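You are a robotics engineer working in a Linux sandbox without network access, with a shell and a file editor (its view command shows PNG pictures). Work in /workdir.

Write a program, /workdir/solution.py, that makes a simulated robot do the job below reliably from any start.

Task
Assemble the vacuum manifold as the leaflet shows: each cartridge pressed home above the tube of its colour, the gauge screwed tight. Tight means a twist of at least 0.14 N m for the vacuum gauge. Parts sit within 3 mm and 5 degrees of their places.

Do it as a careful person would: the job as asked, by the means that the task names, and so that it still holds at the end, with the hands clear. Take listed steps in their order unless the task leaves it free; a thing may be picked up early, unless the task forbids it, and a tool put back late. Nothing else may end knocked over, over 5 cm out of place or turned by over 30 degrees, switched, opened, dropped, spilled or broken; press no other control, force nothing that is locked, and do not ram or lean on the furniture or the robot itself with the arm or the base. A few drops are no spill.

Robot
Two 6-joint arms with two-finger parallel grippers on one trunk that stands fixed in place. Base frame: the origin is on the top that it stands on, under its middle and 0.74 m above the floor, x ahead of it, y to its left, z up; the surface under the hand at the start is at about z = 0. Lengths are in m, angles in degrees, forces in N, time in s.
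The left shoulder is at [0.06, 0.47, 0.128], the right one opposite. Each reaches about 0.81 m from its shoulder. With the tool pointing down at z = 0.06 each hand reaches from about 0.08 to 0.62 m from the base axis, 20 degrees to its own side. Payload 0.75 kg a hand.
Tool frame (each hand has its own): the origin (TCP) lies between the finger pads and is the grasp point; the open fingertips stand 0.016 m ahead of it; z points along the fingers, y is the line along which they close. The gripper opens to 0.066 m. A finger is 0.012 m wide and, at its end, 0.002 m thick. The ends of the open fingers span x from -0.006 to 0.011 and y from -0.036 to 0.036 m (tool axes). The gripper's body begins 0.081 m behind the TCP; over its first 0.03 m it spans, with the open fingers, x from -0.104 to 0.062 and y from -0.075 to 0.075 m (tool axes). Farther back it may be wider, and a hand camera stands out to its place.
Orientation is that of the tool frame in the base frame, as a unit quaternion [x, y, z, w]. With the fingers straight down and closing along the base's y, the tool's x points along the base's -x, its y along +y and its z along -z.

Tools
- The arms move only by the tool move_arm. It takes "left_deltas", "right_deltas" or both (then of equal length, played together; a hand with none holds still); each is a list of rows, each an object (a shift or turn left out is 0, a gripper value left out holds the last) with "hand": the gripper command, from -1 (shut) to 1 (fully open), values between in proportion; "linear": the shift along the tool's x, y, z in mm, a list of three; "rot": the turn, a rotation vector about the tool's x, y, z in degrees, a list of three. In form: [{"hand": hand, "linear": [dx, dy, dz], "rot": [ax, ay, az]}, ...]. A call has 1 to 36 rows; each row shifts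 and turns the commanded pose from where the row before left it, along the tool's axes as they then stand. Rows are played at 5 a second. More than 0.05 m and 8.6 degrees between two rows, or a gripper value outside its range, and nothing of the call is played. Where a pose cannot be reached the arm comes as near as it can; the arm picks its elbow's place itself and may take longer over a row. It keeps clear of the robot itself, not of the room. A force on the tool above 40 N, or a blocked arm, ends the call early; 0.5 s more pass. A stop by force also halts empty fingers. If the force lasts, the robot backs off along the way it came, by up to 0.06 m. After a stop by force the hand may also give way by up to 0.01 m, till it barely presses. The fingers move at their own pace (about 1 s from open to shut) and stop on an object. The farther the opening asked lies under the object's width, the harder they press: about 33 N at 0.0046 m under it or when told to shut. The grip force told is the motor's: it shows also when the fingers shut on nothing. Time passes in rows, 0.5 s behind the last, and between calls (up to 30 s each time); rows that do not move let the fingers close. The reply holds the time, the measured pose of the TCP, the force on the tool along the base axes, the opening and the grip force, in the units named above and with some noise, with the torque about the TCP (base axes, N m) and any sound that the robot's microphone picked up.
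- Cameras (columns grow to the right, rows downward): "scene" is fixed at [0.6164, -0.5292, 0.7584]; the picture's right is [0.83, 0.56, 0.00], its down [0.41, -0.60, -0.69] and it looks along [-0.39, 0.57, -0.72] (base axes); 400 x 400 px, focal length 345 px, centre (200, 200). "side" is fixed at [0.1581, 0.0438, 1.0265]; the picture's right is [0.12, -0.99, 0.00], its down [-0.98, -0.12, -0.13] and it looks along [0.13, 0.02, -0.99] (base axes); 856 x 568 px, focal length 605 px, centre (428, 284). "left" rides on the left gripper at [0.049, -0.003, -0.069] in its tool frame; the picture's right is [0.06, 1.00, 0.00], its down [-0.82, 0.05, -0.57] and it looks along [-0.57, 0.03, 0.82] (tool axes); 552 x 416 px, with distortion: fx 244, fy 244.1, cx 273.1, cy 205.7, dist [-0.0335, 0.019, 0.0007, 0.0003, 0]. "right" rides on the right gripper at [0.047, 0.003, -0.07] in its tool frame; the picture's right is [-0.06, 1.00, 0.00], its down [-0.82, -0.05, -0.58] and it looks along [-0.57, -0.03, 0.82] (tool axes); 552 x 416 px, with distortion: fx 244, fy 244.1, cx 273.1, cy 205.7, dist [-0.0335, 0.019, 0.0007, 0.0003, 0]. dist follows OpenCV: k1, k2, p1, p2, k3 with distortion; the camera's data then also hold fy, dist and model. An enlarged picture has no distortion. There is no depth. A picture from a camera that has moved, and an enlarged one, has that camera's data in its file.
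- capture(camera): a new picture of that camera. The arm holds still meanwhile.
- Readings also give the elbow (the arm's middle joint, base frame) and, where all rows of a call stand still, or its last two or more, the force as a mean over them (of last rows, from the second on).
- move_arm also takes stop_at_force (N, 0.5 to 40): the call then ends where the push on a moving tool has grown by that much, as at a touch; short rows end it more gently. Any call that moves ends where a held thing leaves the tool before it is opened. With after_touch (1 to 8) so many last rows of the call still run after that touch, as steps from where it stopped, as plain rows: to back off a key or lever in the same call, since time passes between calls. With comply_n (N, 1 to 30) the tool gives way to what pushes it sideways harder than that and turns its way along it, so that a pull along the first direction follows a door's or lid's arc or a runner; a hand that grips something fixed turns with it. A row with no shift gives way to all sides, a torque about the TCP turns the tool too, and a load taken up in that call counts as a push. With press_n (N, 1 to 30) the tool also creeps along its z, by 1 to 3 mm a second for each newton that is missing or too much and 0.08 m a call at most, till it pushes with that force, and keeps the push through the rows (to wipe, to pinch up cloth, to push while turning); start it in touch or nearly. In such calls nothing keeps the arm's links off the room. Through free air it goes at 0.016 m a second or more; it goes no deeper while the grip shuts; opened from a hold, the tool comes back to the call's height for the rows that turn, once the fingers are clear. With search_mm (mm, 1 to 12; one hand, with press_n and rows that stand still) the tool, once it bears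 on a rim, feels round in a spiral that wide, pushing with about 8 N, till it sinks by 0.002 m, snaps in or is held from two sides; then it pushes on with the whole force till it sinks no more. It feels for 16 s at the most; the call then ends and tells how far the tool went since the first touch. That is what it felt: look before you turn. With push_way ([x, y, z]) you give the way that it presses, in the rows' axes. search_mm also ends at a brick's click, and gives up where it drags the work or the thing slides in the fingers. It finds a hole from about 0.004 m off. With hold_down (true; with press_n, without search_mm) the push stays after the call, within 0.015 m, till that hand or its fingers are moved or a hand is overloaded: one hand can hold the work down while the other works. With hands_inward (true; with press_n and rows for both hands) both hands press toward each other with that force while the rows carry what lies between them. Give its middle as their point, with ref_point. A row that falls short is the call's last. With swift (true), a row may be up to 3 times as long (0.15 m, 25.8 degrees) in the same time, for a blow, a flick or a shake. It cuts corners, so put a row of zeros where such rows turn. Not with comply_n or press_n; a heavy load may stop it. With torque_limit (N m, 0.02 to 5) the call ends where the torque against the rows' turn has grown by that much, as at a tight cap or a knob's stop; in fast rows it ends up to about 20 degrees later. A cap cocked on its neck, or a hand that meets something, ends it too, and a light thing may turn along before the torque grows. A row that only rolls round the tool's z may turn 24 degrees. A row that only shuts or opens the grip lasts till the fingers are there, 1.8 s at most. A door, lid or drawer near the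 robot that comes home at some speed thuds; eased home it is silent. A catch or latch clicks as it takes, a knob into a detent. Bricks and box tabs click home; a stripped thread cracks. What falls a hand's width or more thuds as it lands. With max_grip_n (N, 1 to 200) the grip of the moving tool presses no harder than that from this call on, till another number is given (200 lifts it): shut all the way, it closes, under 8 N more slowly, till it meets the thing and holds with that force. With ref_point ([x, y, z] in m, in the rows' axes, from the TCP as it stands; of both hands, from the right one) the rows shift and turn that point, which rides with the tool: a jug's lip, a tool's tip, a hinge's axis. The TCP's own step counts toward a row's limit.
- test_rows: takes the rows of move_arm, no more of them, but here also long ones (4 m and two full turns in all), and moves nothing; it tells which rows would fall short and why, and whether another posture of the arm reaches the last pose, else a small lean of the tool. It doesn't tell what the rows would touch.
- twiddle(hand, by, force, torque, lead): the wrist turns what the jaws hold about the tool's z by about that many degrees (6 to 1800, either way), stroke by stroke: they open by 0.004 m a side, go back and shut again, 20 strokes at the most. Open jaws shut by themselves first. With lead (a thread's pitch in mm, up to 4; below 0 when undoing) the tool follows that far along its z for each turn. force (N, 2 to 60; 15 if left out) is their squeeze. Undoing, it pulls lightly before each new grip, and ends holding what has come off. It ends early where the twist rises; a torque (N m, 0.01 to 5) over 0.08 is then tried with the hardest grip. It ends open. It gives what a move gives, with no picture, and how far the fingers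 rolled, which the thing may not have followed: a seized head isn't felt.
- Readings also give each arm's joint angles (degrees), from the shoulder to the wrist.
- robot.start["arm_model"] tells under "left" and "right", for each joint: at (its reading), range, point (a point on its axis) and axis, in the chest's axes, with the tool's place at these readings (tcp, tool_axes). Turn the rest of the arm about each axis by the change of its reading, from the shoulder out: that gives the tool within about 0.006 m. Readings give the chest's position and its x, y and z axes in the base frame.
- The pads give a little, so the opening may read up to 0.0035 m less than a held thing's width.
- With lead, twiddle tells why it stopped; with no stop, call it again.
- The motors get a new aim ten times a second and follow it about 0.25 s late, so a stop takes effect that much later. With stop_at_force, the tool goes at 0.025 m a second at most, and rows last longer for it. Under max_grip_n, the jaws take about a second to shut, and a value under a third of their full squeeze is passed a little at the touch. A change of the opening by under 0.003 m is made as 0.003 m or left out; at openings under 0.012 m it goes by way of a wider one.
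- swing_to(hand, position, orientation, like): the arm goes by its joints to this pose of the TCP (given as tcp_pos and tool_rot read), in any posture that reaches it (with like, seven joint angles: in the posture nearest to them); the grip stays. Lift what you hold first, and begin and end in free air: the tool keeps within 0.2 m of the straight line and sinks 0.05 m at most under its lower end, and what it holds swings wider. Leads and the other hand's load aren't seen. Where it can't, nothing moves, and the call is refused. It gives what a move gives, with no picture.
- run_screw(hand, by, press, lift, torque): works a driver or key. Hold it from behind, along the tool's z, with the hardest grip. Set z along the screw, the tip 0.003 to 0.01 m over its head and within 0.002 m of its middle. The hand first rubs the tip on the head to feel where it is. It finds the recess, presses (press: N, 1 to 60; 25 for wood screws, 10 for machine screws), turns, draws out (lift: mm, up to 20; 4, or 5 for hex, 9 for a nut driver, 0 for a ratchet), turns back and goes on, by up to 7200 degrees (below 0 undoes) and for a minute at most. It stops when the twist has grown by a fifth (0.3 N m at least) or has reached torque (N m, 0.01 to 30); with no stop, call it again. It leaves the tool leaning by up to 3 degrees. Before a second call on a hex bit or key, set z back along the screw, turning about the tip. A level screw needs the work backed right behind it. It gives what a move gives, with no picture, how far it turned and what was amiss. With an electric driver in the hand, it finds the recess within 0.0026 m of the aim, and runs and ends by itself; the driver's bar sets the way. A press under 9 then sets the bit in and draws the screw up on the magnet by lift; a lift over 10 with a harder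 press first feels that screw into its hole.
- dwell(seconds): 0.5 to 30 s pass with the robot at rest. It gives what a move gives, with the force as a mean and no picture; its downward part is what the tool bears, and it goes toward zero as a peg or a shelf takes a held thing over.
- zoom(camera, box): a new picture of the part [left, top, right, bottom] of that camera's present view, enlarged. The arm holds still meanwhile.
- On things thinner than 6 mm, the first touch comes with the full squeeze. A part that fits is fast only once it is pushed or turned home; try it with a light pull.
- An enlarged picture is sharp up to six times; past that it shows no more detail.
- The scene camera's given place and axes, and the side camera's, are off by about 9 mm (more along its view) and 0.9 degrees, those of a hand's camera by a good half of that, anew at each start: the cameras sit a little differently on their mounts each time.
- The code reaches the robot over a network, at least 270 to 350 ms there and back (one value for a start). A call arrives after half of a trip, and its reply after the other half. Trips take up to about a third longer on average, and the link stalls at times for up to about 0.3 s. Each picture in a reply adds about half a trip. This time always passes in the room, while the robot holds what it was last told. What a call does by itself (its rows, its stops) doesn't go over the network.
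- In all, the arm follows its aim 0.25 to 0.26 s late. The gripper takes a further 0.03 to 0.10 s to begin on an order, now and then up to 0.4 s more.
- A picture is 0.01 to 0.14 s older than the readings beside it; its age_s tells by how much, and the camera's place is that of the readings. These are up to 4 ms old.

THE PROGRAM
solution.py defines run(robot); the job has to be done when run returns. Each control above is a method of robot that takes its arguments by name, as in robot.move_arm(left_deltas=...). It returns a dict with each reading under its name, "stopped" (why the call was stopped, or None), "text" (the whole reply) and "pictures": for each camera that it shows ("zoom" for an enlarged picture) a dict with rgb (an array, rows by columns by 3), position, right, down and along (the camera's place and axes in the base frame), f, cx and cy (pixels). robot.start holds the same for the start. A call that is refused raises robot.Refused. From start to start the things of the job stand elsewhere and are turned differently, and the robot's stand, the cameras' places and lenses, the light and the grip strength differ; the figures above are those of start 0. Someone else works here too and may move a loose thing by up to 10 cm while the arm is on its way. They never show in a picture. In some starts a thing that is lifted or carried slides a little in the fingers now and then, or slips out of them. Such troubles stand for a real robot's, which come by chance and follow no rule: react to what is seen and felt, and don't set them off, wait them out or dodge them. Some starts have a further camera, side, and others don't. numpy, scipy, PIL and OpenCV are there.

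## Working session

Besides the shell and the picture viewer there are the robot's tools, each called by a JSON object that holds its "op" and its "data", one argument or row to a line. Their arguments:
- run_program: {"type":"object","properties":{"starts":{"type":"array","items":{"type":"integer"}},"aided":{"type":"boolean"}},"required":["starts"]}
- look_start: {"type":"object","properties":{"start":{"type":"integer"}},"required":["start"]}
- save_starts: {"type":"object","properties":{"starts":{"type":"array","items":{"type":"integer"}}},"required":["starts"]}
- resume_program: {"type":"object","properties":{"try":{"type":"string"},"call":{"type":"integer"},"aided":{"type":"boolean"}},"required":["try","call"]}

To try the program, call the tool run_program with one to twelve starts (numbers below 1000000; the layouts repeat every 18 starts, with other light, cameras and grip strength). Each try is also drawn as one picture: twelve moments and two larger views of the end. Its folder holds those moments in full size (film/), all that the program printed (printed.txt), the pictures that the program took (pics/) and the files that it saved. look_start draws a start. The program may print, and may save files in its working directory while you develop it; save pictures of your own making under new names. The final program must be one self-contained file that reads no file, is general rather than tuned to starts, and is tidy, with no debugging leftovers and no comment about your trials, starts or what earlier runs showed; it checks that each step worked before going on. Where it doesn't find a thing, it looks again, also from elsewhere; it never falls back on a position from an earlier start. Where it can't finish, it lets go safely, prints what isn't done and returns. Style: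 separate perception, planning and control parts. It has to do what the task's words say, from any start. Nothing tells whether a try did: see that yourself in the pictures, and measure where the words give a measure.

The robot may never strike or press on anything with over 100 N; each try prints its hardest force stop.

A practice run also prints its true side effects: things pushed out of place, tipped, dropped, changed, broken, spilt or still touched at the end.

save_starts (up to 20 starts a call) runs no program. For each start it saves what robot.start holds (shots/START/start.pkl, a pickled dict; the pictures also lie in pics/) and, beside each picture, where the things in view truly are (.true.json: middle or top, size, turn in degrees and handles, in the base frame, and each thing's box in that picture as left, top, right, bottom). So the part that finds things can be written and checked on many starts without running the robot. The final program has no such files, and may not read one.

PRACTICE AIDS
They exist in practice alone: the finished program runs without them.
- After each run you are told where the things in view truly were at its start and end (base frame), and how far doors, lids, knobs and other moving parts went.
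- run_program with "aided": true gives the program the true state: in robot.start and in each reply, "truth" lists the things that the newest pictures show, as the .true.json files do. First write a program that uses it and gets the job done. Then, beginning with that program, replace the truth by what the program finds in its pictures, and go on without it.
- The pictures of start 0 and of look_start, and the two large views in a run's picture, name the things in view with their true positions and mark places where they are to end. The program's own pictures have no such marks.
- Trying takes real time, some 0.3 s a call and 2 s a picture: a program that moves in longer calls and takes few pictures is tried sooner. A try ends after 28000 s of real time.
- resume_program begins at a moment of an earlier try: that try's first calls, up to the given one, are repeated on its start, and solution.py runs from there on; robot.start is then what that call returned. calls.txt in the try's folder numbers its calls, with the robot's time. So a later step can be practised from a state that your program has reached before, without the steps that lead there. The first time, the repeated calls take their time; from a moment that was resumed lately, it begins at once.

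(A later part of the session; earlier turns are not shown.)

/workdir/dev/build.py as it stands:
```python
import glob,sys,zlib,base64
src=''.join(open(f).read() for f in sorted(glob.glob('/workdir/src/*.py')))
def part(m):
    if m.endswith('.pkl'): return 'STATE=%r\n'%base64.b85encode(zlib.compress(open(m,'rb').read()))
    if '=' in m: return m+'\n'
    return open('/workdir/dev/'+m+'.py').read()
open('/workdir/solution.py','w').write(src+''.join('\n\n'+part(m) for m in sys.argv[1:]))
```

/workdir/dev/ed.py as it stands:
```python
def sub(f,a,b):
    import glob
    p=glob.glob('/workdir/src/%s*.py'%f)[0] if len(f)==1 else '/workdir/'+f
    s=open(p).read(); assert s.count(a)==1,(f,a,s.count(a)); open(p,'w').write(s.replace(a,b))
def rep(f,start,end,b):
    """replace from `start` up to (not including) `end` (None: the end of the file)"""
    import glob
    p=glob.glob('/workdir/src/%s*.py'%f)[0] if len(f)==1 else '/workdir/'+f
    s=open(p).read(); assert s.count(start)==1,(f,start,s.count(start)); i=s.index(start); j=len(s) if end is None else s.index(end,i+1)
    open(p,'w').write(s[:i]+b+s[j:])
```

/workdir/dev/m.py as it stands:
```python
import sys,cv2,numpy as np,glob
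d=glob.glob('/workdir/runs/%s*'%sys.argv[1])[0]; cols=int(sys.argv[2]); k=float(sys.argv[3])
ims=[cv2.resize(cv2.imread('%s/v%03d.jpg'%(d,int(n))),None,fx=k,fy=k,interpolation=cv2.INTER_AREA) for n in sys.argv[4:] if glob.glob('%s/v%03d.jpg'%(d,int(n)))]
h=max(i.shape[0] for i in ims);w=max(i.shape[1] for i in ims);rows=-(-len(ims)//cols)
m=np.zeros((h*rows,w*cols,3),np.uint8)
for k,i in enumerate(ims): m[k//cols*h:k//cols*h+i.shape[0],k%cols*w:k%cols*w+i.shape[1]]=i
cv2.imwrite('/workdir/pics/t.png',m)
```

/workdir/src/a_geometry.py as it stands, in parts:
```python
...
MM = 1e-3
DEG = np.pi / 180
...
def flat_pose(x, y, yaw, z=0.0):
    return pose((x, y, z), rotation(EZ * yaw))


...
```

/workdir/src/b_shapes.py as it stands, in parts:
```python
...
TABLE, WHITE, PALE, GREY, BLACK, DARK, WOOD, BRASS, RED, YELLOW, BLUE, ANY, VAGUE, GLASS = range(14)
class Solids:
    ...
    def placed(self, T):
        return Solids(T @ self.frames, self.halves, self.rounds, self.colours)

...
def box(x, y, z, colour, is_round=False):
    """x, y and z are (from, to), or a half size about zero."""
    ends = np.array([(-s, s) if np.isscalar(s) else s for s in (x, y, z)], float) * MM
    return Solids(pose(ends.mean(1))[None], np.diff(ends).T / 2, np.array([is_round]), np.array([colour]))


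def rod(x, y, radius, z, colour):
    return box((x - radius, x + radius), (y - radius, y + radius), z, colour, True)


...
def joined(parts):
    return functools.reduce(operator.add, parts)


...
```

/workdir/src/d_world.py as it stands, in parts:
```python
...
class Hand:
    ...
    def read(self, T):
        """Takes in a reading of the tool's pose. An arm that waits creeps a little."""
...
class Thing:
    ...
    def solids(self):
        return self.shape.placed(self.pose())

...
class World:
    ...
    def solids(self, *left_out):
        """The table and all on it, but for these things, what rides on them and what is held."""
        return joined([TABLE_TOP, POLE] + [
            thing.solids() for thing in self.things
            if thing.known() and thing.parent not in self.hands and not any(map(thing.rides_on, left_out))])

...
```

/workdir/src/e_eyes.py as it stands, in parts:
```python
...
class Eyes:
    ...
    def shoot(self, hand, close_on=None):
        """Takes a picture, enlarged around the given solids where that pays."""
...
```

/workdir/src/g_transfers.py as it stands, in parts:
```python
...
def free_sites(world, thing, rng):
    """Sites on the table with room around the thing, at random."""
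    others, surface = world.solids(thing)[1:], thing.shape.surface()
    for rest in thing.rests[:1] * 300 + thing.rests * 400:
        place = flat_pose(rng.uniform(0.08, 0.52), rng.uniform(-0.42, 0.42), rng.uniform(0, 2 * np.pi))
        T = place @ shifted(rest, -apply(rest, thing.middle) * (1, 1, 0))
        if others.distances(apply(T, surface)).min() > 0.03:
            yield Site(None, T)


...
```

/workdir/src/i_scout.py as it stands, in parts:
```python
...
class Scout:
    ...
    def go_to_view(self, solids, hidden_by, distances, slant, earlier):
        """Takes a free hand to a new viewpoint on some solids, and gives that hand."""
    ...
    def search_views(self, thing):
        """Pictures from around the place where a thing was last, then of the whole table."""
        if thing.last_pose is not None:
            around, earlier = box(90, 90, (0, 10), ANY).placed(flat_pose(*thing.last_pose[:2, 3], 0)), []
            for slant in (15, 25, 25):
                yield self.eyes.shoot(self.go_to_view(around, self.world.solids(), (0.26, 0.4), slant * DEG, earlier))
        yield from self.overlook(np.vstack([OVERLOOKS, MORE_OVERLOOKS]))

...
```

View /workdir/pics/t.png

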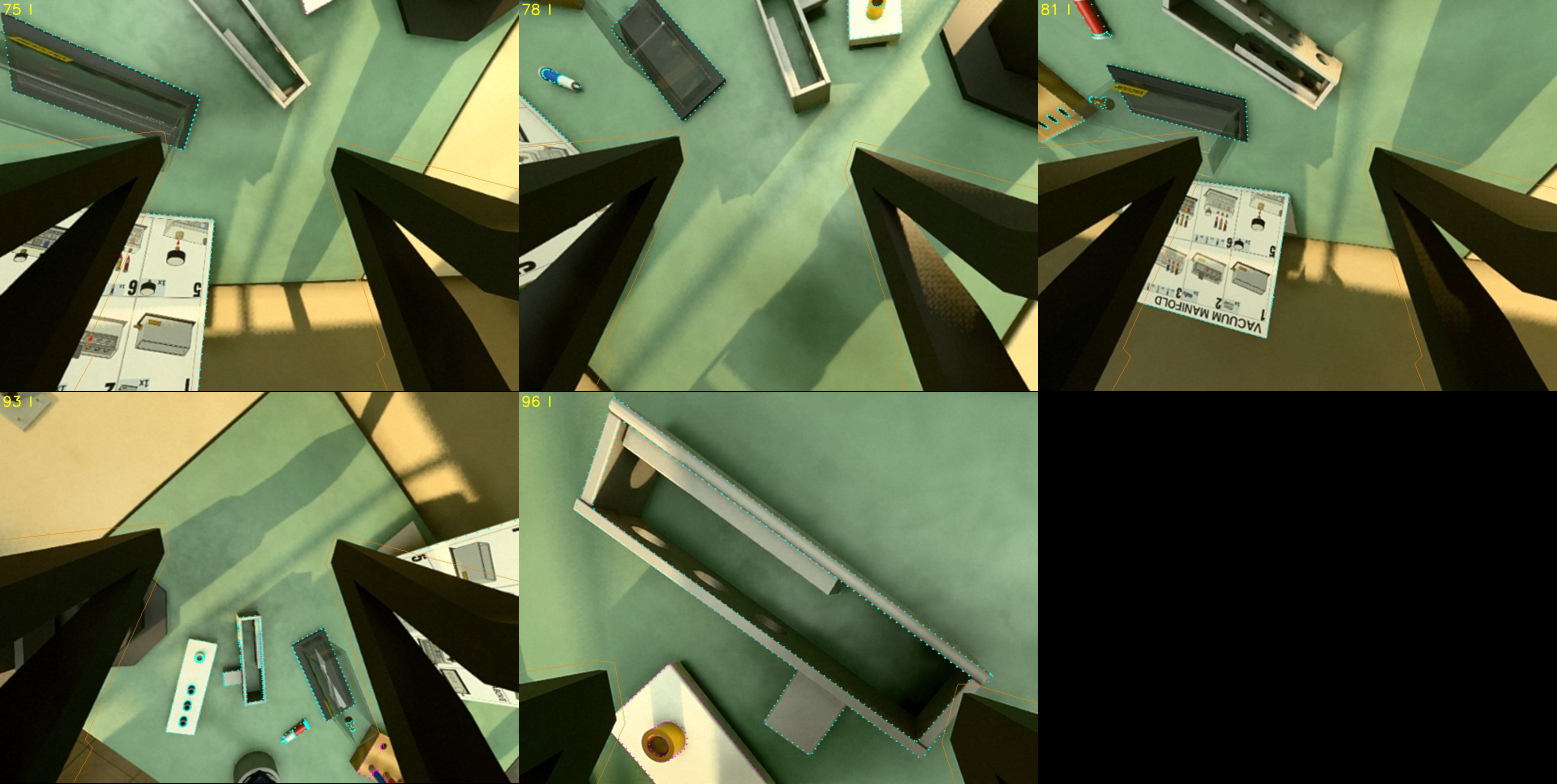

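```bash
cd /workdir; sed -n '/PUT rack on tank t=193/,/held up/p' runs/046_start90/notes.txt | grep -v "see \(tank\|lid\)" | cut -c1-130; sed -n '/TAKE left rack t=177/,/TAKE left rack t=233/p' runs/046_start102/notes.txt | grep -v "see \(tank\|lid\|.*cart\|stand\|leaf\)" | cut -c1-130;  sed -n '/RECEIVE right t=169/,/PUT/p' runs/046_start84/notes.txt | cut -c1-130
python3 - <<'EOF'
import cv2,numpy as np
ims=[cv2.imread('/workdir/runs/046_start%s/v%03d.jpg'%a) for a in [(84,74),(84,77),(102,64),(102,67),(102,68),(102,71)]]
ims=[cv2.resize(i,(520,392)) if i is not None else np.zeros((392,520,3),np.uint8) for i in ims]
cv2.imwrite('/workdir/pics/t.png',np.vstack([np.hstack(ims[:3]),np.hstack(ims[3:])]))
EOF
```

```text
 89 PUT rack on tank t=193 h 6 open 12 cost 1.4
 94   choose rack 0 slid [-0.   0.7 -0.1] [0.3 0.1 0.1] 
 95   WATCH
 98   l see rack q0.74 n106 moved [ 1.5 -0.1  1.9] [-0.2  0.1  0.2]
 99   slide 11: off [ 0.7  1.7 -3.7] 0.7° F [16.3 21.9  4.9]
100   r see rack q0.85 n96 moved [-0. -0. -0.] [ 0. -0.  0.]
101   l see rack q0.70 n168 moved [ 0.8  0.4 -0.4] [0.2 0.  0.2]
101   foot [ 0.7  1.3 95.5] tilt [0.4 0.4] doubt 1.01 
101   WATCH
104   l see rack q0.75 n137 moved [-0.8  0.   0.2] [ 0.  -0.2 -0.2]
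105   r see rack q0.85 n96 moved [-0. -0. -0.] [0. 0. 0.]
106   l see rack q0.76 n212 moved [-0.5  0.2  0.7] [ 0.  -0.1 -0.1]
106   foot [ 0.2  1.3 97. ] tilt [-0.1  0.1] doubt 0.53 
107   slide 2: off [-0.2  0.9 -1.7] 0.3° F [15.9 20.8  4.4]
108   slide 14: off [ 0.7  0.7 -0.8] 0.1° F [15.  21.1  4. ]
109   r see rack q0.88 n96 moved [-0. -0. -0.] [0.2 0.1 0.1]
110   l see rack q0.77 n212 moved [-0.5  0.   0.3] [-0.  -0.1 -0.1]
110   foot [ 0.5  0.6 80.5] tilt [-0.1 -0.1] doubt 0.61 
110   IN 80.5 + 0.2
111   slide 19: off [ 0.6  0.7 -1.4] 0.3° F [14.9 20.2  1.3]
112   slide 27: off [ 0.2  0.7 17.2] 1.8° F [-2.8 -7.1  5. ]
113   slide 53: off [-0.3 -1.8  1.9] 0.2° F [-7.5 -9.7  0.3]
113 TROUBLE the rack is held up on its way down
 64 TAKE left rack t=177 lean 30 open 52 cost 1.4
 67   l MISS rack q0.20 n18
 67   l MISS rack q0.27 n22
 68   l MISS rack q0.32 n50
 68   l MISS rack q0.28 n63
 68 VERIFY rack t=184
 71   l MISS rack q0.07 n442
 71   l MISS rack q0.18 n430
 74   l MISS rack q0.08 n439
 74   l MISS rack q0.21 n436
 79   r MISS rack q0.07 n409
 79   r MISS rack q0.18 n396
 79 TROUBLE the rack is not where it was
 79 FIND rack t=208
 84   discover rack True [274.7  71.7  21.5] [-90.   -3.2   3.2]
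 84 VERIFY rack t=219
 89   r see rack q0.78 n409 moved [-1.6  0.1  0.1] [0.5 0.3 0. ]
 89   choose rack 0 slid [-0.   0.1 -0.2] [ 0.1 -0.   0. ] 
 89 TAKE left rack t=233 lean 50 open 52 cost 0.3
 71 RECEIVE right t=169 lean 0 [array([45., 15., 62., 19., 70., 47.]), array([ 40.,  20.,  61.,  42.,  67., 135.])]
 74   choose rack 0 slid [-0.2  0.1 -0.1] [-0.3 -0.1 -0. ] 
 77   choose rack False  
 77 TROUBLE the rack does not show in the other hand
 77 PUT rack on None t=182 h 0 open 59 cost 0.3
```

View /workdir/pics/t.png

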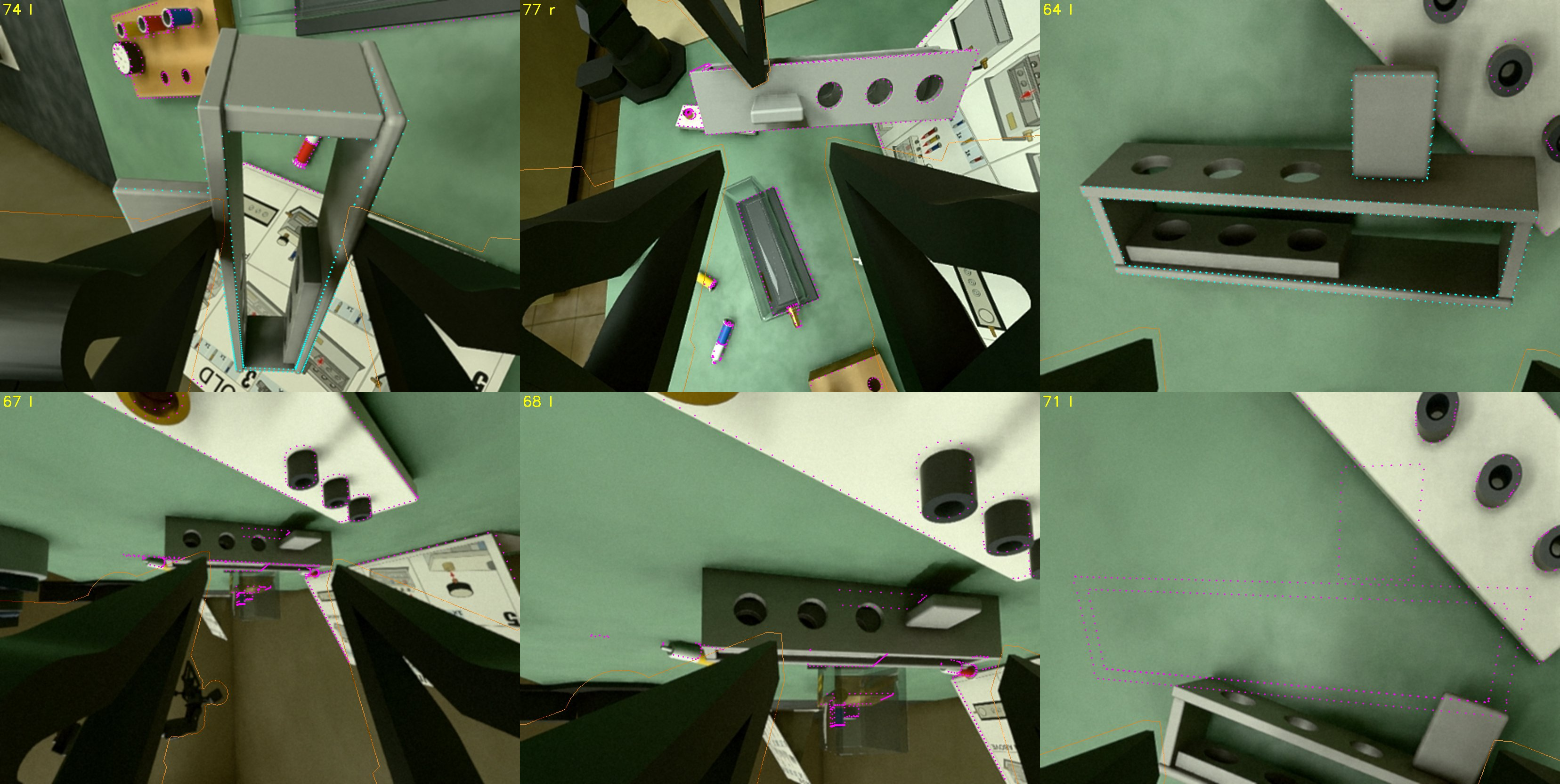

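```bash
cd /workdir; cat > /tmp/e.py <<'EOF'
exec(open('/workdir/dev/ed.py').read())
sub('g','''    others, surface = world.solids(thing)[1:], thing.shape.surface()
''','''    feet = [rod(*hand.kinematics.shoulder[:2] / MM, 125, (0, 100), DARK) for hand in world.hands]
    others, surface = joined([world.solids(thing)[1:], *feet]), thing.shape.surface()
''')
sub('i','''            around, earlier = box(90, 90, (0, 10), ANY).placed(flat_pose(*thing.last_pose[:2, 3], 0)), []
            for slant in (15, 25, 25):
                yield self.eyes.shoot(self.go_to_view(around, self.world.solids(), (0.26, 0.4), slant * DEG, earlier))
''','''            half, earlier = max(90, 1.5 * thing.shape.halves.max() / MM), []
            around = box(half, half, (0, 10), ANY).placed(flat_pose(*thing.last_pose[:2, 3], 0))
            for slant in (15, 25, 25):
                yield self.eyes.shoot(self.go_to_view(around, self.world.solids(), (0.26, 0.42), slant * DEG, earlier))
''')
EOF
python3 /tmp/e.py; python3 dev/build.py harness SEED=1 FAR=1.0 'SHORT=["rack","lid"]' 'ROLLS={"rack":(0,30),"lid":(0,35)}' tumble
```

```text
(no output)
```

{"op": "run_program", "data": {
  "starts": [85,86,87,91,93,94,95,96,101,103]
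}}

```text
start 85: the program ran to its end; ended at 364 s after 168 calls; force stops 0; side effects: none; picture: runs/047_start85/film.png
truly, at the start (base frame, m): manifold tank middle [0.198, -0.003, 0.053], turned -165.0 degrees; collection rack middle [0.424, 0.349, 0.042], turned -44.0 degrees; manifold lid middle [0.103, 0.231, 0.016], turned -96.0 degrees; red collection tube middle [0.26, -0.19, 0.042], turned -94.0 degrees; yellow collection tube middle [0.256, -0.24, 0.042], turned -94.0 degrees; blue collection tube middle [0.263, -0.14, 0.042], turned -94.0 degrees; vacuum gauge middle [0.283, -0.296, 0.04], turned -94.0 degrees; red cartridge middle [0.397, -0.158, 0.009], turned -51.0 degrees; yellow cartridge middle [0.248, 0.166, 0.009], turned -97.0 degrees; blue cartridge middle [0.137, -0.157, 0.009], turned -20.0 degrees; cartridge stand middle [0.288, -0.222, 0.016], turned -94.0 degrees; leaflet middle [0.558, 0.016, 0.133], turned -88.0 degrees
truly, at the end (base frame, m): manifold tank middle [0.198, -0.003, 0.053], turned -165.0 degrees; collection rack middle [0.207, 0.001, 0.056], turned -165.0 degrees; manifold lid middle [0.208, -0.001, 0.116], turned -165.0 degrees; red collection tube middle [0.26, -0.19, 0.042], turned -94.0 degrees; yellow collection tube middle [0.256, -0.24, 0.042], turned -94.0 degrees; blue collection tube middle [0.263, -0.14, 0.042], turned -94.0 degrees; vacuum gauge middle [0.283, -0.296, 0.04], turned -94.0 degrees; red cartridge middle [0.397, -0.158, 0.009], turned -51.0 degrees; yellow cartridge middle [0.248, 0.166, 0.009], turned -97.0 degrees; blue cartridge middle [0.137, -0.157, 0.009], turned -20.0 degrees; cartridge stand middle [0.288, -0.222, 0.016], turned -94.0 degrees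; glassware stand middle [0.165, -0.83, 0.017], turned -90.0 degrees
The manifold is assembled.

start 86: the program ran to its end; ended at 310 s after 155 calls; force stops 0; side effects: none; picture: runs/047_start86/film.png
truly, at the start (base frame, m): manifold tank middle [0.354, -0.006, 0.053], turned 13.0 degrees; collection rack middle [0.417, 0.225, 0.042], turned 71.0 degrees; manifold lid middle [0.047, 0.261, 0.016], turned 118.0 degrees; red collection tube middle [0.181, -0.218, 0.042], turned -76.0 degrees; yellow collection tube middle [0.193, -0.266, 0.042], turned -76.0 degrees; blue collection tube middle [0.169, -0.169, 0.042], turned -76.0 degrees; vacuum gauge middle [0.235, -0.313, 0.04], turned -76.0 degrees; red cartridge middle [0.349, -0.139, 0.009], turned -80.0 degrees; yellow cartridge middle [0.308, 0.195, 0.009], turned -18.0 degrees; blue cartridge middle [0.365, -0.307, 0.009], turned -95.0 degrees; cartridge stand middle [0.217, -0.24, 0.016], turned -76.0 degrees; leaflet middle [0.615, 0.065, 0.133], turned -94.0 degrees
truly, at the end (base frame, m): manifold tank middle [0.354, -0.006, 0.053], turned 13.0 degrees; collection rack middle [0.343, -0.007, 0.056], turned 13.0 degrees; manifold lid middle [0.343, -0.009, 0.116], turned 13.0 degrees; red collection tube middle [0.181, -0.218, 0.042], turned -76.0 degrees; yellow collection tube middle [0.193, -0.266, 0.042], turned -76.0 degrees; blue collection tube middle [0.169, -0.169, 0.042], turned -76.0 degrees; vacuum gauge middle [0.235, -0.313, 0.04], turned -76.0 degrees; red cartridge middle [0.349, -0.139, 0.009], turned -80.0 degrees; yellow cartridge middle [0.308, 0.195, 0.009], turned -18.0 degrees; blue cartridge middle [0.365, -0.307, 0.009], turned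 -95.0 degrees; cartridge stand middle [0.217, -0.24, 0.016], turned -76.0 degrees; glassware stand middle [0.165, -0.83, 0.017], turned -90.0 degrees
The manifold is assembled.

start 87: the program ran to its end; ended at 347 s after 183 calls; force stops 0; side effects: none; picture: runs/047_start87/film.png
truly, at the start (base frame, m): manifold tank middle [0.376, 0.143, 0.053], turned -124.0 degrees; collection rack middle [0.299, 0.437, 0.042], turned -54.0 degrees; manifold lid middle [0.152, 0.218, 0.016], turned -109.0 degrees; red collection tube middle [0.225, -0.203, 0.042], turned -97.0 degrees; yellow collection tube middle [0.219, -0.253, 0.042], turned -97.0 degrees; blue collection tube middle [0.232, -0.154, 0.042], turned -97.0 degrees; vacuum gauge middle [0.242, -0.311, 0.04], turned -97.0 degrees; red cartridge middle [0.314, -0.081, 0.009], turned -21.0 degrees; yellow cartridge middle [0.215, -0.093, 0.009], turned -120.0 degrees; blue cartridge middle [0.275, -0.025, 0.008], turned -83.0 degrees; cartridge stand middle [0.251, -0.237, 0.016], turned -97.0 degrees; leaflet middle [0.628, 0.014, 0.133], turned -92.0 degrees
truly, at the end (base frame, m): manifold tank middle [0.376, 0.143, 0.053], turned -124.0 degrees; collection rack middle [0.38, 0.151, 0.056], turned -124.0 degrees; manifold lid middle [0.381, 0.153, 0.116], turned -124.0 degrees; red collection tube middle [0.225, -0.203, 0.042], turned -97.0 degrees; yellow collection tube middle [0.219, -0.253, 0.042], turned -97.0 degrees; blue collection tube middle [0.232, -0.154, 0.042], turned -97.0 degrees; vacuum gauge middle [0.242, -0.311, 0.04], turned -97.0 degrees; red cartridge middle [0.314, -0.081, 0.009], turned -21.0 degrees; yellow cartridge middle [0.215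, -0.093, 0.009], turned -120.0 degrees; blue cartridge middle [0.275, -0.025, 0.008], turned -83.0 degrees; cartridge stand middle [0.251, -0.237, 0.016], turned -97.0 degrees; glassware stand middle [0.165, -0.83, 0.017], turned -90.0 degrees
The manifold is assembled.

start 91: the program ran to its end; ended at 381 s after 188 calls; force stops 0; side effects: none; picture: runs/047_start91/film.png
truly, at the start (base frame, m): manifold tank middle [0.254, -0.043, 0.053], turned 87.0 degrees; collection rack middle [0.531, 0.261, 0.042], turned -138.0 degrees; manifold lid middle [0.038, 0.158, 0.016], turned 134.0 degrees; red collection tube middle [0.243, -0.321, 0.042], turned -78.0 degrees; yellow collection tube middle [0.253, -0.37, 0.042], turned -78.0 degrees; blue collection tube middle [0.232, -0.272, 0.042], turned -78.0 degrees; vacuum gauge middle [0.294, -0.418, 0.04], turned -78.0 degrees; red cartridge middle [0.385, -0.132, 0.008], turned -24.0 degrees; yellow cartridge middle [0.403, 0.008, 0.009], turned -153.0 degrees; blue cartridge middle [0.113, -0.002, 0.009], turned 133.0 degrees; cartridge stand middle [0.278, -0.344, 0.016], turned -78.0 degrees; leaflet middle [0.605, -0.095, 0.133], turned -99.0 degrees
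truly, at the end (base frame, m): manifold tank middle [0.254, -0.043, 0.053], turned 87.0 degrees; collection rack middle [0.252, -0.053, 0.056], turned 87.0 degrees; manifold lid middle [0.253, -0.054, 0.116], turned 87.0 degrees; red collection tube middle [0.243, -0.321, 0.042], turned -78.0 degrees; yellow collection tube middle [0.253, -0.37, 0.042], turned -78.0 degrees; blue collection tube middle [0.232, -0.272, 0.042], turned -78.0 degrees; vacuum gauge middle [0.294, -0.418, 0.04], turned -78.0 degrees; red cartridge middle [0.385, -0.132, 0.008], turned -24.0 degrees; yellow cartridge middle [0.38, -0.063, 0.009], turned -120.0 degrees; blue cartridge middle [0.062, -0.178, 0.009], turned 73.0 degrees; cartridge stand middle [0.278, -0.344, 0.016], turned -78.0 degrees
The manifold is assembled.

start 93: the program ran to its end; ended at 373 s after 178 calls; force stops 0; side effects: none; picture: runs/047_start93/film.png
truly, at the start (base frame, m): manifold tank middle [0.198, 0.039, 0.053], turned -7.0 degrees; collection rack middle [0.384, 0.392, 0.042], turned 113.0 degrees; manifold lid middle [0.155, 0.294, 0.016], turned 19.0 degrees; red collection tube middle [0.271, -0.191, 0.042], turned -97.0 degrees; yellow collection tube middle [0.265, -0.241, 0.042], turned -97.0 degrees; blue collection tube middle [0.277, -0.142, 0.042], turned -97.0 degrees; vacuum gauge middle [0.289, -0.299, 0.04], turned -97.0 degrees; red cartridge middle [0.305, -0.379, 0.009], turned -91.0 degrees; yellow cartridge middle [0.18, -0.227, 0.009], turned -55.0 degrees; blue cartridge middle [0.09, -0.067, 0.009], turned -35.0 degrees; cartridge stand middle [0.298, -0.225, 0.016], turned -97.0 degrees; leaflet middle [0.506, -0.039, 0.133], turned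 -90.0 degrees
truly, at the end (base frame, m): manifold tank middle [0.198, 0.039, 0.053], turned -7.0 degrees; collection rack middle [0.188, 0.042, 0.056], turned -7.0 degrees; manifold lid middle [0.188, 0.041, 0.116], turned -7.0 degrees; red collection tube middle [0.271, -0.191, 0.042], turned -97.0 degrees; yellow collection tube middle [0.265, -0.241, 0.042], turned -97.0 degrees; blue collection tube middle [0.277, -0.142, 0.042], turned -97.0 degrees; vacuum gauge middle [0.289, -0.299, 0.04], turned -97.0 degrees; red cartridge middle [0.305, -0.379, 0.009], turned -91.0 degrees; yellow cartridge middle [0.18, -0.227, 0.009], turned -55.0 degrees; blue cartridge middle [0.09, -0.067, 0.009], turned -35.0 degrees; cartridge stand middle [0.298, -0.225, 0.016], turned -97.0 degrees; top plate middle [0.225, 0.865, 0.014], turned -84.0 degrees
The manifold is assembled.

start 94: the program ran to its end; ended at 739 s after 220 calls; force stops 0; side effects: none; picture: runs/047_start94/film.png
truly, at the start (base frame, m): manifold tank middle [0.22, -0.005, 0.053], turned -5.0 degrees; collection rack middle [0.268, 0.396, 0.042], turned 36.0 degrees; manifold lid middle [0.112, 0.268, 0.016], turned 93.0 degrees; red collection tube middle [0.265, -0.225, 0.042], turned -90.0 degrees; yellow collection tube middle [0.265, -0.275, 0.042], turned -90.0 degrees; blue collection tube middle [0.265, -0.175, 0.042], turned -90.0 degrees; vacuum gauge middle [0.295, -0.33, 0.04], turned -90.0 degrees; red cartridge middle [0.102, -0.263, 0.009], turned 122.0 degrees; yellow cartridge middle [0.36, 0.116, 0.009], turned -30.0 degrees; blue cartridge middle [0.442, -0.121, 0.009], turned -65.0 degrees; cartridge stand middle [0.295, -0.255, 0.016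], turned -90.0 degrees; leaflet middle [0.615, -0.055, 0.133], turned -85.0 degrees
truly, at the end (base frame, m): manifold tank middle [0.22, -0.005, 0.053], turned -5.0 degrees; collection rack middle [0.209, -0.006, 0.056], turned -5.0 degrees; manifold lid middle [0.208, -0.004, 0.116], turned -5.0 degrees; red collection tube middle [0.265, -0.225, 0.042], turned -90.0 degrees; yellow collection tube middle [0.265, -0.275, 0.042], turned -90.0 degrees; blue collection tube middle [0.265, -0.175, 0.042], turned -90.0 degrees; vacuum gauge middle [0.295, -0.33, 0.04], turned -90.0 degrees; red cartridge middle [0.102, -0.263, 0.009], turned 122.0 degrees; yellow cartridge middle [0.36, 0.116, 0.009], turned -30.0 degrees; blue cartridge middle [0.442, -0.121, 0.009], turned -65.0 degrees; cartridge stand middle [0.295, -0.255, 0.016], turned -90.0 degrees; top plate middle [0.275, 0.865, 0.014], turned -84.0 degrees
The manifold is assembled.

start 95: the program ran to its end; ended at 495 s after 196 calls; force stops 0; side effects: none; picture: runs/047_start95/film.png
truly, at the start (base frame, m): manifold tank middle [0.391, 0.137, 0.053], turned -98.0 degrees; collection rack middle [0.503, 0.381, 0.042], turned 41.0 degrees; manifold lid middle [0.157, 0.292, 0.016], turned -19.0 degrees; red collection tube middle [0.198, -0.06, 0.042], turned -104.0 degrees; yellow collection tube middle [0.186, -0.109, 0.042], turned -104.0 degrees; blue collection tube middle [0.211, -0.012, 0.042], turned -104.0 degrees; vacuum gauge middle [0.201, -0.169, 0.04], turned -104.0 degrees; red cartridge middle [0.386, -0.137, 0.009], turned 8.0 degrees; yellow cartridge middle [0.254, 0.135, 0.008], turned 117.0 degrees; blue cartridge middle [0.31, -0.051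, 0.008], turned -45.0 degrees; cartridge stand middle [0.22, -0.097, 0.016], turned -104.0 degrees; leaflet middle [0.637, 0.03, 0.133], turned -85.0 degrees
truly, at the end (base frame, m): manifold tank middle [0.391, 0.137, 0.053], turned -98.0 degrees; collection rack middle [0.392, 0.149, 0.056], turned -98.0 degrees; manifold lid middle [0.393, 0.147, 0.116], turned -98.0 degrees; red collection tube middle [0.198, -0.06, 0.042], turned -104.0 degrees; yellow collection tube middle [0.186, -0.109, 0.042], turned -104.0 degrees; blue collection tube middle [0.211, -0.012, 0.042], turned -104.0 degrees; vacuum gauge middle [0.201, -0.169, 0.04], turned -104.0 degrees; red cartridge middle [0.386, -0.137, 0.009], turned 8.0 degrees; yellow cartridge middle [0.254, 0.135, 0.008], turned 117.0 degrees; blue cartridge middle [0.31, -0.051, 0.008], turned -45.0 degrees; glassware stand middle [0.215, -0.83, 0.017], turned -90.0 degrees
The manifold is assembled.

start 96: the program ran to its end; ended at 446 s after 198 calls; force stops 0; side effects: none; picture: runs/047_start96/film.png
truly, at the start (base frame, m): manifold tank middle [0.319, -0.054, 0.053], turned 135.0 degrees; collection rack middle [0.371, 0.304, 0.042], turned 42.0 degrees; manifold lid middle [0.182, 0.116, 0.016], turned -180.0 degrees; red collection tube middle [0.295, -0.291, 0.042], turned -91.0 degrees; yellow collection tube middle [0.294, -0.341, 0.042], turned -91.0 degrees; blue collection tube middle [0.297, -0.241, 0.042], turned -91.0 degrees; vacuum gauge middle [0.323, -0.396, 0.04], turned -91.0 degrees; red cartridge middle [0.218, -0.346, 0.009], turned 109.0 degrees; yellow cartridge middle [0.161, -0.332, 0.009], turned 106.0 degrees; blue cartridge middle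 [0.086, -0.15, 0.009], turned -36.0 degrees; cartridge stand middle [0.325, -0.321, 0.016], turned -91.0 degrees
truly, at the end (base frame, m): manifold tank middle [0.319, -0.054, 0.053], turned 135.0 degrees; collection rack middle [0.327, -0.06, 0.056], turned 135.0 degrees; manifold lid middle [0.326, -0.061, 0.116], turned 135.0 degrees; red collection tube middle [0.295, -0.291, 0.042], turned -91.0 degrees; yellow collection tube middle [0.294, -0.341, 0.042], turned -91.0 degrees; blue collection tube middle [0.297, -0.241, 0.042], turned -91.0 degrees; vacuum gauge middle [0.323, -0.396, 0.04], turned -91.0 degrees; red cartridge middle [0.218, -0.346, 0.009], turned 109.0 degrees; yellow cartridge middle [0.161, -0.332, 0.009], turned 106.0 degrees; blue cartridge middle [0.086, -0.15, 0.009], turned -36.0 degrees; cartridge stand middle [0.325, -0.321, 0.016], turned -91.0 degrees
The manifold is assembled.

start 101: the program ran to its end; ended at 2932 s after 505 calls; force stops 0; side effects: none; picture: runs/047_start101/film.png
truly, at the start (base frame, m): manifold tank middle [0.293, -0.083, 0.053], turned -23.0 degrees; collection rack middle [0.404, 0.167, 0.042], turned -79.0 degrees; manifold lid middle [0.228, 0.077, 0.016], turned -12.0 degrees; red collection tube middle [0.305, -0.269, 0.042], turned -93.0 degrees; yellow collection tube middle [0.303, -0.319, 0.042], turned -93.0 degrees; blue collection tube middle [0.308, -0.219, 0.042], turned -93.0 degrees; vacuum gauge middle [0.331, -0.375, 0.04], turned -93.0 degrees; red cartridge middle [0.26, -0.51, 0.009], turned -75.0 degrees; yellow cartridge middle [0.113, -0.156, 0.009], turned 111.0 degrees; blue cartridge middle [0.217, -0.331, 0.009], turned -39.0 degrees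; cartridge stand middle [0.334, -0.3, 0.016], turned -93.0 degrees; leaflet middle [0.582, -0.143, 0.133], turned -86.0 degrees
truly, at the end (base frame, m): manifold tank middle [0.293, -0.083, 0.053], turned -23.0 degrees; collection rack middle [0.282, -0.078, 0.056], turned -23.0 degrees; manifold lid middle [0.283, -0.08, 0.116], turned -23.0 degrees; red collection tube middle [0.305, -0.269, 0.042], turned -93.0 degrees; yellow collection tube middle [0.303, -0.319, 0.042], turned -93.0 degrees; blue collection tube middle [0.308, -0.219, 0.042], turned -93.0 degrees; vacuum gauge middle [0.331, -0.375, 0.04], turned -93.0 degrees; red cartridge middle [0.26, -0.51, 0.009], turned -75.0 degrees; yellow cartridge middle [0.113, -0.156, 0.009], turned 111.0 degrees; blue cartridge middle [0.217, -0.331, 0.009], turned -39.0 degrees; cartridge stand middle [0.334, -0.3, 0.016], turned -93.0 degrees; top plate middle [0.275, 0.815, 0.014], turned -84.0 degrees
The manifold is assembled.

start 103: the program ran to its end; ended at 2082 s after 481 calls; force stops 0; side effects: none; picture: runs/047_start103/film.png
truly, at the start (base frame, m): manifold tank middle [0.198, -0.003, 0.053], turned -165.0 degrees; collection rack middle [0.424, 0.349, 0.042], turned -44.0 degrees; manifold lid middle [0.103, 0.231, 0.016], turned -96.0 degrees; red collection tube middle [0.26, -0.19, 0.042], turned -94.0 degrees; yellow collection tube middle [0.256, -0.24, 0.042], turned -94.0 degrees; blue collection tube middle [0.263, -0.14, 0.042], turned -94.0 degrees; vacuum gauge middle [0.283, -0.296, 0.04], turned -94.0 degrees; red cartridge middle [0.397, -0.158, 0.009], turned -51.0 degrees; yellow cartridge middle [0.248, 0.166, 0.009], turned -97.0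 degrees; blue cartridge middle [0.137, -0.157, 0.009], turned -20.0 degrees; cartridge stand middle [0.288, -0.222, 0.016], turned -94.0 degrees; leaflet middle [0.558, 0.016, 0.133], turned -88.0 degrees
truly, at the end (base frame, m): manifold tank middle [0.198, -0.003, 0.053], turned -165.0 degrees; collection rack middle [0.209, 0.001, 0.056], turned -165.0 degrees; manifold lid middle [0.208, 0.001, 0.116], turned -165.0 degrees; red collection tube middle [0.26, -0.19, 0.042], turned -94.0 degrees; yellow collection tube middle [0.256, -0.24, 0.042], turned -94.0 degrees; blue collection tube middle [0.263, -0.14, 0.042], turned -94.0 degrees; vacuum gauge middle [0.283, -0.296, 0.04], turned -94.0 degrees; red cartridge middle [0.397, -0.158, 0.009], turned -51.0 degrees; yellow cartridge middle [0.144, 0.177, 0.009], turned 175.0 degrees; blue cartridge middle [0.137, -0.157, 0.009], turned -20.0 degrees; cartridge stand middle [0.288, -0.222, 0.016], turned -94.0 degrees; glassware stand middle [0.165, -0.83, 0.017], turned -90.0 degrees
The manifold is assembled.
```

```bash
cd /workdir; for s in 101 103 94; do echo "== $s"; grep "TROUBLE\|FIND\|VERIFY\|TAKE\|PUT\|PROVOKED\|HEARD\|STOPPED\|RECEIV\|PLACED\|True" runs/047_start$s/notes.txt | tail -n +3 | cut -c1-100; done | awk '{print}' | head -120
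```

```text
== 101
 51 PROVOKED DROP rack roll -7 [416.4 116.1 102.7]
 52    HEARD thud
 53 TROUBLE the rack slipped out of the fingers
 53 FIND rack t=108
112   discover rack True [346.9  81.5  -0. ] [  0.   -0.  104.5]
112 VERIFY rack t=634
131 TROUBLE the rack cannot be found
131 FIND rack t=697
199 TROUBLE the rack cannot be found
199 FIND rack t=1244
232   discover rack True [347.6  81.2   0. ] [ -0.   -0.  -76.7]
232 VERIFY rack t=1519
282 TROUBLE the rack cannot be found
282 FIND rack t=1832
351 TROUBLE the rack cannot be found
351 FIND rack t=2470
360 VERIFY rack t=2542
363 TAKE left rack t=2575 lean 40 open 52 cost 0.1
373 PUT rack on None t=2593 h 0 open 44 cost 0.0
387 PLACED rack [-0.4  0.1 -0.4] tilt [-0.   0.4] 
387 TAKE left rack t=2618 lean 30 open 30 cost 0.0
397    STOPPED: stopped in row 6 (left hand): the held thing left the tool; the commanded pose is no
397 TROUBLE the rack slipped out of the fingers
397 FIND rack t=2636
404   discover rack True [209.7 273.1  -0. ] [ -0.  -0. 149.]
404 VERIFY rack t=2675
407 TAKE left rack t=2682 lean 30 open 30 cost 0.0
416 PUT rack on tank t=2696 h 0 open 12 cost 1.1
440 PLACED rack [-0.5  0.8 -1.2] tilt [-0.2 -0.1] 
440 TAKE right lid t=2737 lean 0 open 66 cost 0.2
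451 PUT lid on tank t=2761 h 0 open 66 cost 0.8
453 PROVOKED DROP lid roll 26 [229.6 -46.  145.7]
455 TROUBLE the lid slipped out of the fingers
455 FIND lid t=2769
467 VERIFY lid t=2844
470 TAKE right lid t=2875 lean 0 open 66 cost 0.0
481 PUT lid on tank t=2895 h 0 open 66 cost 0.6
501 PLACED lid [-0.4  0.  -0.4] tilt [0.2 0.4] 
== 103
 49 PROVOKED DROP rack roll 4 [263.2 118.9 117.2]
 50    HEARD thud
 51 TROUBLE the rack slipped out of the fingers
 51 FIND rack t=114
 69 VERIFY rack t=269
 74 TAKE left rack t=312 lean 50 open 52 cost 1.0
 82 VERIFY rack t=333
 95 PUT rack on None t=359 h 0 open 44 cost 0.1
106 PLACED rack [-1.1 -0.5 -0.2] tilt [-0.2  0. ] 
106 TAKE left rack t=381 lean 0 open 52 cost 0.0
115 PUT rack on tank t=396 h 0 open 44 cost 0.0
138 PLACED rack [-0.5  2.8 -0.8] tilt [ 0.7 -2.4] 
138 TAKE left lid t=436 lean 0 open 66 cost 0.0
152 PUT lid on tank t=464 h 0 open 66 cost 0.9
154 PROVOKED DROP lid roll 22 [211.5 128.3  82. ]
156 TROUBLE the lid slipped out of the fingers
156 FIND lid t=472
177 VERIFY lid t=623
201 VERIFY lid t=747
218 VERIFY lid t=811
257 VERIFY lid t=1061
282 TROUBLE the lid cannot be found
282 FIND lid t=1194
287 VERIFY lid t=1226
309 VERIFY lid t=1338
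330 VERIFY lid t=1432
353 VERIFY lid t=1556
371 VERIFY lid t=1624
374 TAKE left lid t=1654 lean 0 open 66 cost 0.0
378 VERIFY lid t=1661
387 TROUBLE the lid is not where it was
387 FIND lid t=1681
405 VERIFY lid t=1802
422 VERIFY lid t=1864
446 VERIFY lid t=1988
449 TAKE left lid t=2025 lean 0 open 66 cost 0.0
458 PUT lid on tank t=2040 h 0 open 66 cost 0.3
477 PLACED lid [-0.7  0.5 -0.6] tilt [-0.  -0.7] 
== 94
 49 TROUBLE no hand can bring the rack to its place
 49 FIND rack t=112
 75   discover rack True [266.9 397.6  -0. ] [ 0. -0. 35.]
 75 VERIFY rack t=317
 78 TAKE left rack t=324 lean 0 open 52 cost 0.0
 87 PUT rack on tank t=339 h 0 open 44 cost 0.0
 89 PROVOKED DROP rack roll 23 [256.2 351.  107.3]
 90    HEARD thud
 91 TROUBLE the rack slipped out of the fingers
 91 FIND rack t=346
112   discover rack True [242.9 392.8  21.4] [-85.5 -32.9  32.9]
112 VERIFY rack t=531
115 TAKE left rack t=538 lean 0 open 66 cost 0.0
124 RECEIVE right t=562 lean 0 [array([  49.,   11.,   80.,   31.,   27., -161.]), array([ 52.,   5.
139 RECEIVED 
139 PUT rack on tank t=594 h 0 open 44 cost 0.0
166 PLACED rack [ 0.8 -1.2 -1.2] tilt [0.1 0. ] 
166 TAKE left lid t=644 lean 0 open 66 cost 0.0
177 PUT lid on tank t=664 h 0 open 66 cost 0.3
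179 PROVOKED DROP lid roll -23 [145.2 228.6  70.3]
181 TROUBLE the lid slipped out of the fingers
181 FIND lid t=671
185   discover lid True [130.5 240.4  -0. ] [ 0.   0.  75.4]
185 VERIFY lid t=678
188 TAKE left lid t=685 lean 0 open 66 cost 0.0
197 PUT lid on tank t=699 h 0 open 66 cost 0.2
216 PLACED lid [ 0.2  1.4 -1.4] tilt [ 0.2 -0.5] 
```

```bash
cd /workdir; ls runs/047_start101/v* | sed 's#.*/v##;s#.jpg##' | tr '\n' ' ' | cut -c1-300; echo; sed -n '/PROVOKED DROP rack/,/cannot be found/p' runs/047_start101/notes.txt | grep rack | cut -c1-110 | tail -22; python3 dev/m.py 047_start101 3 0.47 56 59 62 112 115 118 121 360 363
```

```text
005 008 011 014 017 023 026 029 032 035 041 043 049 056 061 066 070 073 076 079 082 085 089 092 097 100 103 106 109 112 117 120 123 128 131 136 141 146 150 153 156 159 162 165 169 172 177 180 183 186 189 192 196 199 202 207 212 217 220 223 226 229 232 237 242 247 252 255 260 263 266 269 272 275 279 

 97   choose rack False  
100   discover rack False 
100   choose rack False  
103   discover rack False 
103   choose rack False  
106   discover rack False 
106   choose rack False  
109   discover rack False 
109   choose rack False  
112   discover rack True [346.9  81.5  -0. ] [  0.   -0.  104.5]
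112 VERIFY rack t=634
117   l MISS rack q0.29 n297
117   l MISS rack q0.24 n251
120   l MISS rack q0.22 n237
120   l MISS rack q0.22 n239
123   l MISS rack q0.20 n275
123   l MISS rack q0.27 n274
128   discover rack False 
128   choose rack False  
131   discover rack False 
131   choose rack False  
131 TROUBLE the rack cannot be found
```

View /workdir/pics/t.png

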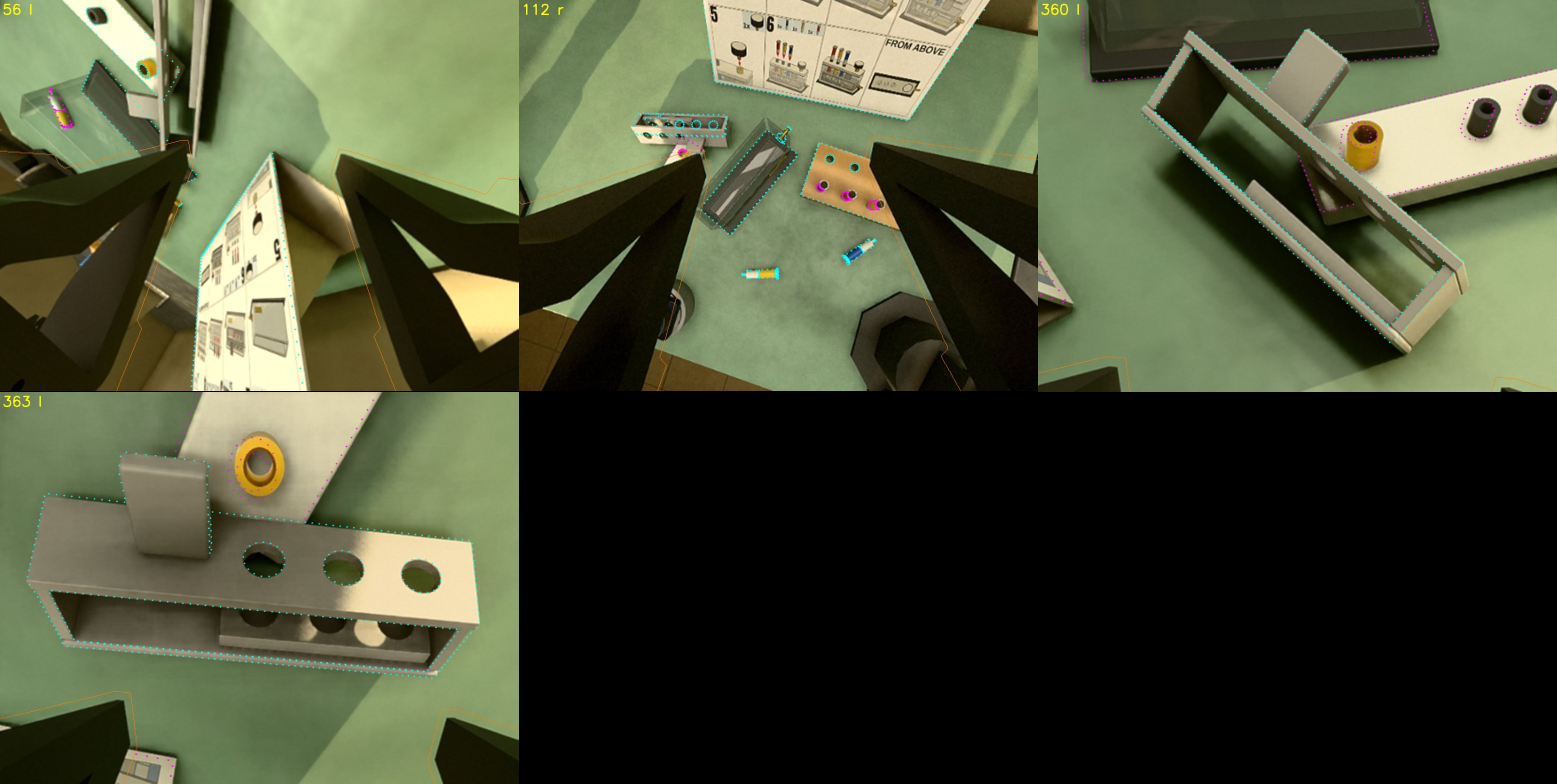

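```bash
cd /workdir; ls runs/047_start103/v* | sed 's#.*/v##;s#.jpg##' | tr '\n' ' ' | cut -c130-330; echo; sed -n '/PROVOKED DROP lid/,/cannot be found/p' runs/047_start103/notes.txt | grep " lid" | cut -c1-110 | head -32; sed -n '1,/discover rack True/p' runs/047_start94/notes.txt | grep "rack" | cut -c1-110; ls runs/047_start94/v* | sed 's#.*/v##;s#.jpg##' | tr '\n' ' ' | cut -c1-150
```

```text
18 119 121 124 125 126 128 129 137 138 143 145 152 160 165 170 173 176 177 182 185 188 194 197 200 201 207 210 213 218 223 226 232 236 239 244 247 250 253 256 257 263 266 269 274 278 281 282 285 286 28

154 PROVOKED DROP lid roll 22 [211.5 128.3  82. ]
156 TROUBLE the lid slipped out of the fingers
156 FIND lid t=472
160   discover lid False 
160   choose lid False  
165   discover lid False 
165   choose lid False  
170   discover lid False 
170   choose lid False  
173   discover lid False 
173   choose lid False  
176   discover lid False 
177   choose lid 4  
177 VERIFY lid t=623
182   r MISS lid q0.08 n226
182   r MISS lid q0.08 n198
185   r MISS lid q0.10 n236
185   r MISS lid q0.12 n248
188   r MISS lid q0.11 n218
188   r MISS lid q0.10 n208
194   discover lid False 
194   choose lid False  
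197   discover lid False 
197   choose lid False  
200   discover lid False 
201   choose lid 0  
201 VERIFY lid t=747
207   r MISS lid q0.08 n160
207   r MISS lid q0.18 n162
210   r MISS lid q0.12 n188
210   r MISS lid q0.16 n185
213   r MISS lid q0.18 n236
 35 VERIFY rack t=65
 38   r MISS rack q0.02 n276
 38   r MISS rack q0.03 n270
 41   r MISS rack q0.02 n213
 41   r MISS rack q0.02 n213
 44   r MISS rack q0.02 n280
 44   r MISS rack q0.02 n279
 49 TROUBLE no hand can bring the rack to its place
 49 FIND rack t=112
 54   discover rack False 
 54   choose rack False  
 58   discover rack False 
 58   choose rack False  
 61   discover rack False 
 61   choose rack False  
 66   discover rack False 
 66   choose rack False  
 69   discover rack False 
 69   choose rack False  
 72   discover rack False 
 72   choose rack False  
 75   discover rack True [266.9 397.6  -0. ] [ 0. -0. 35.]
005 008 011 014 017 023 026 029 032 035 038 041 044 049 054 058 061 066 069 072 075 078 081 083 087 094 097 100 103 106 109 112 115 118 120 124 128 13
```

```bash
cd /workdir; python3 - <<'EOF'
import cv2,numpy as np
A=[(103,160),(103,165),(103,170),(103,177),(103,201),(103,449),(94,5),(94,8),(94,38),(94,54),(94,58),(94,75)]
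ims=[cv2.imread('/workdir/runs/047_start%s/v%03d.jpg'%a) for a in A]
ims=[cv2.resize(i,(520,392),interpolation=cv2.INTER_AREA) if i is not None else np.zeros((392,520,3),np.uint8) for i in ims]
cv2.imwrite('/workdir/pics/t.png',np.vstack([np.hstack(ims[i:i+3]) for i in range(0,12,3)]))
EOF
cat > /tmp/q.py <<'EOF'
import pickle,numpy as np
np.set_printoptions(precision=3,suppress=True)
L=pickle.load(open('/workdir/runs/047_start94/log.pkl','rb'))
for e in L['notes']:
    if e[0]=='shot' and e[1]<40: print(e[1],e[2],e[5],e[4]['rack'][:3,3] if 'rack' in e[4] else None, e[4]['rack'][:2,0] if 'rack' in e[4] else None)
EOF
python3 /tmp/q.py
```

```text
5 left [] None None
8 left [] None None
11 left [] None None
14 left [] None None
17 left [] None None
23 right [] None None
26 right [] None None
29 right [] None None
32 right [] None None
35 right ['red cartridge', 'yellow cartridge', 'tank', 'leaflet', 'blue cartridge', 'stand'] [ 0.777 -0.424  0.   ] [ 0.795 -0.607]
38 right [] [ 0.777 -0.424  0.   ] [ 0.795 -0.607]
```

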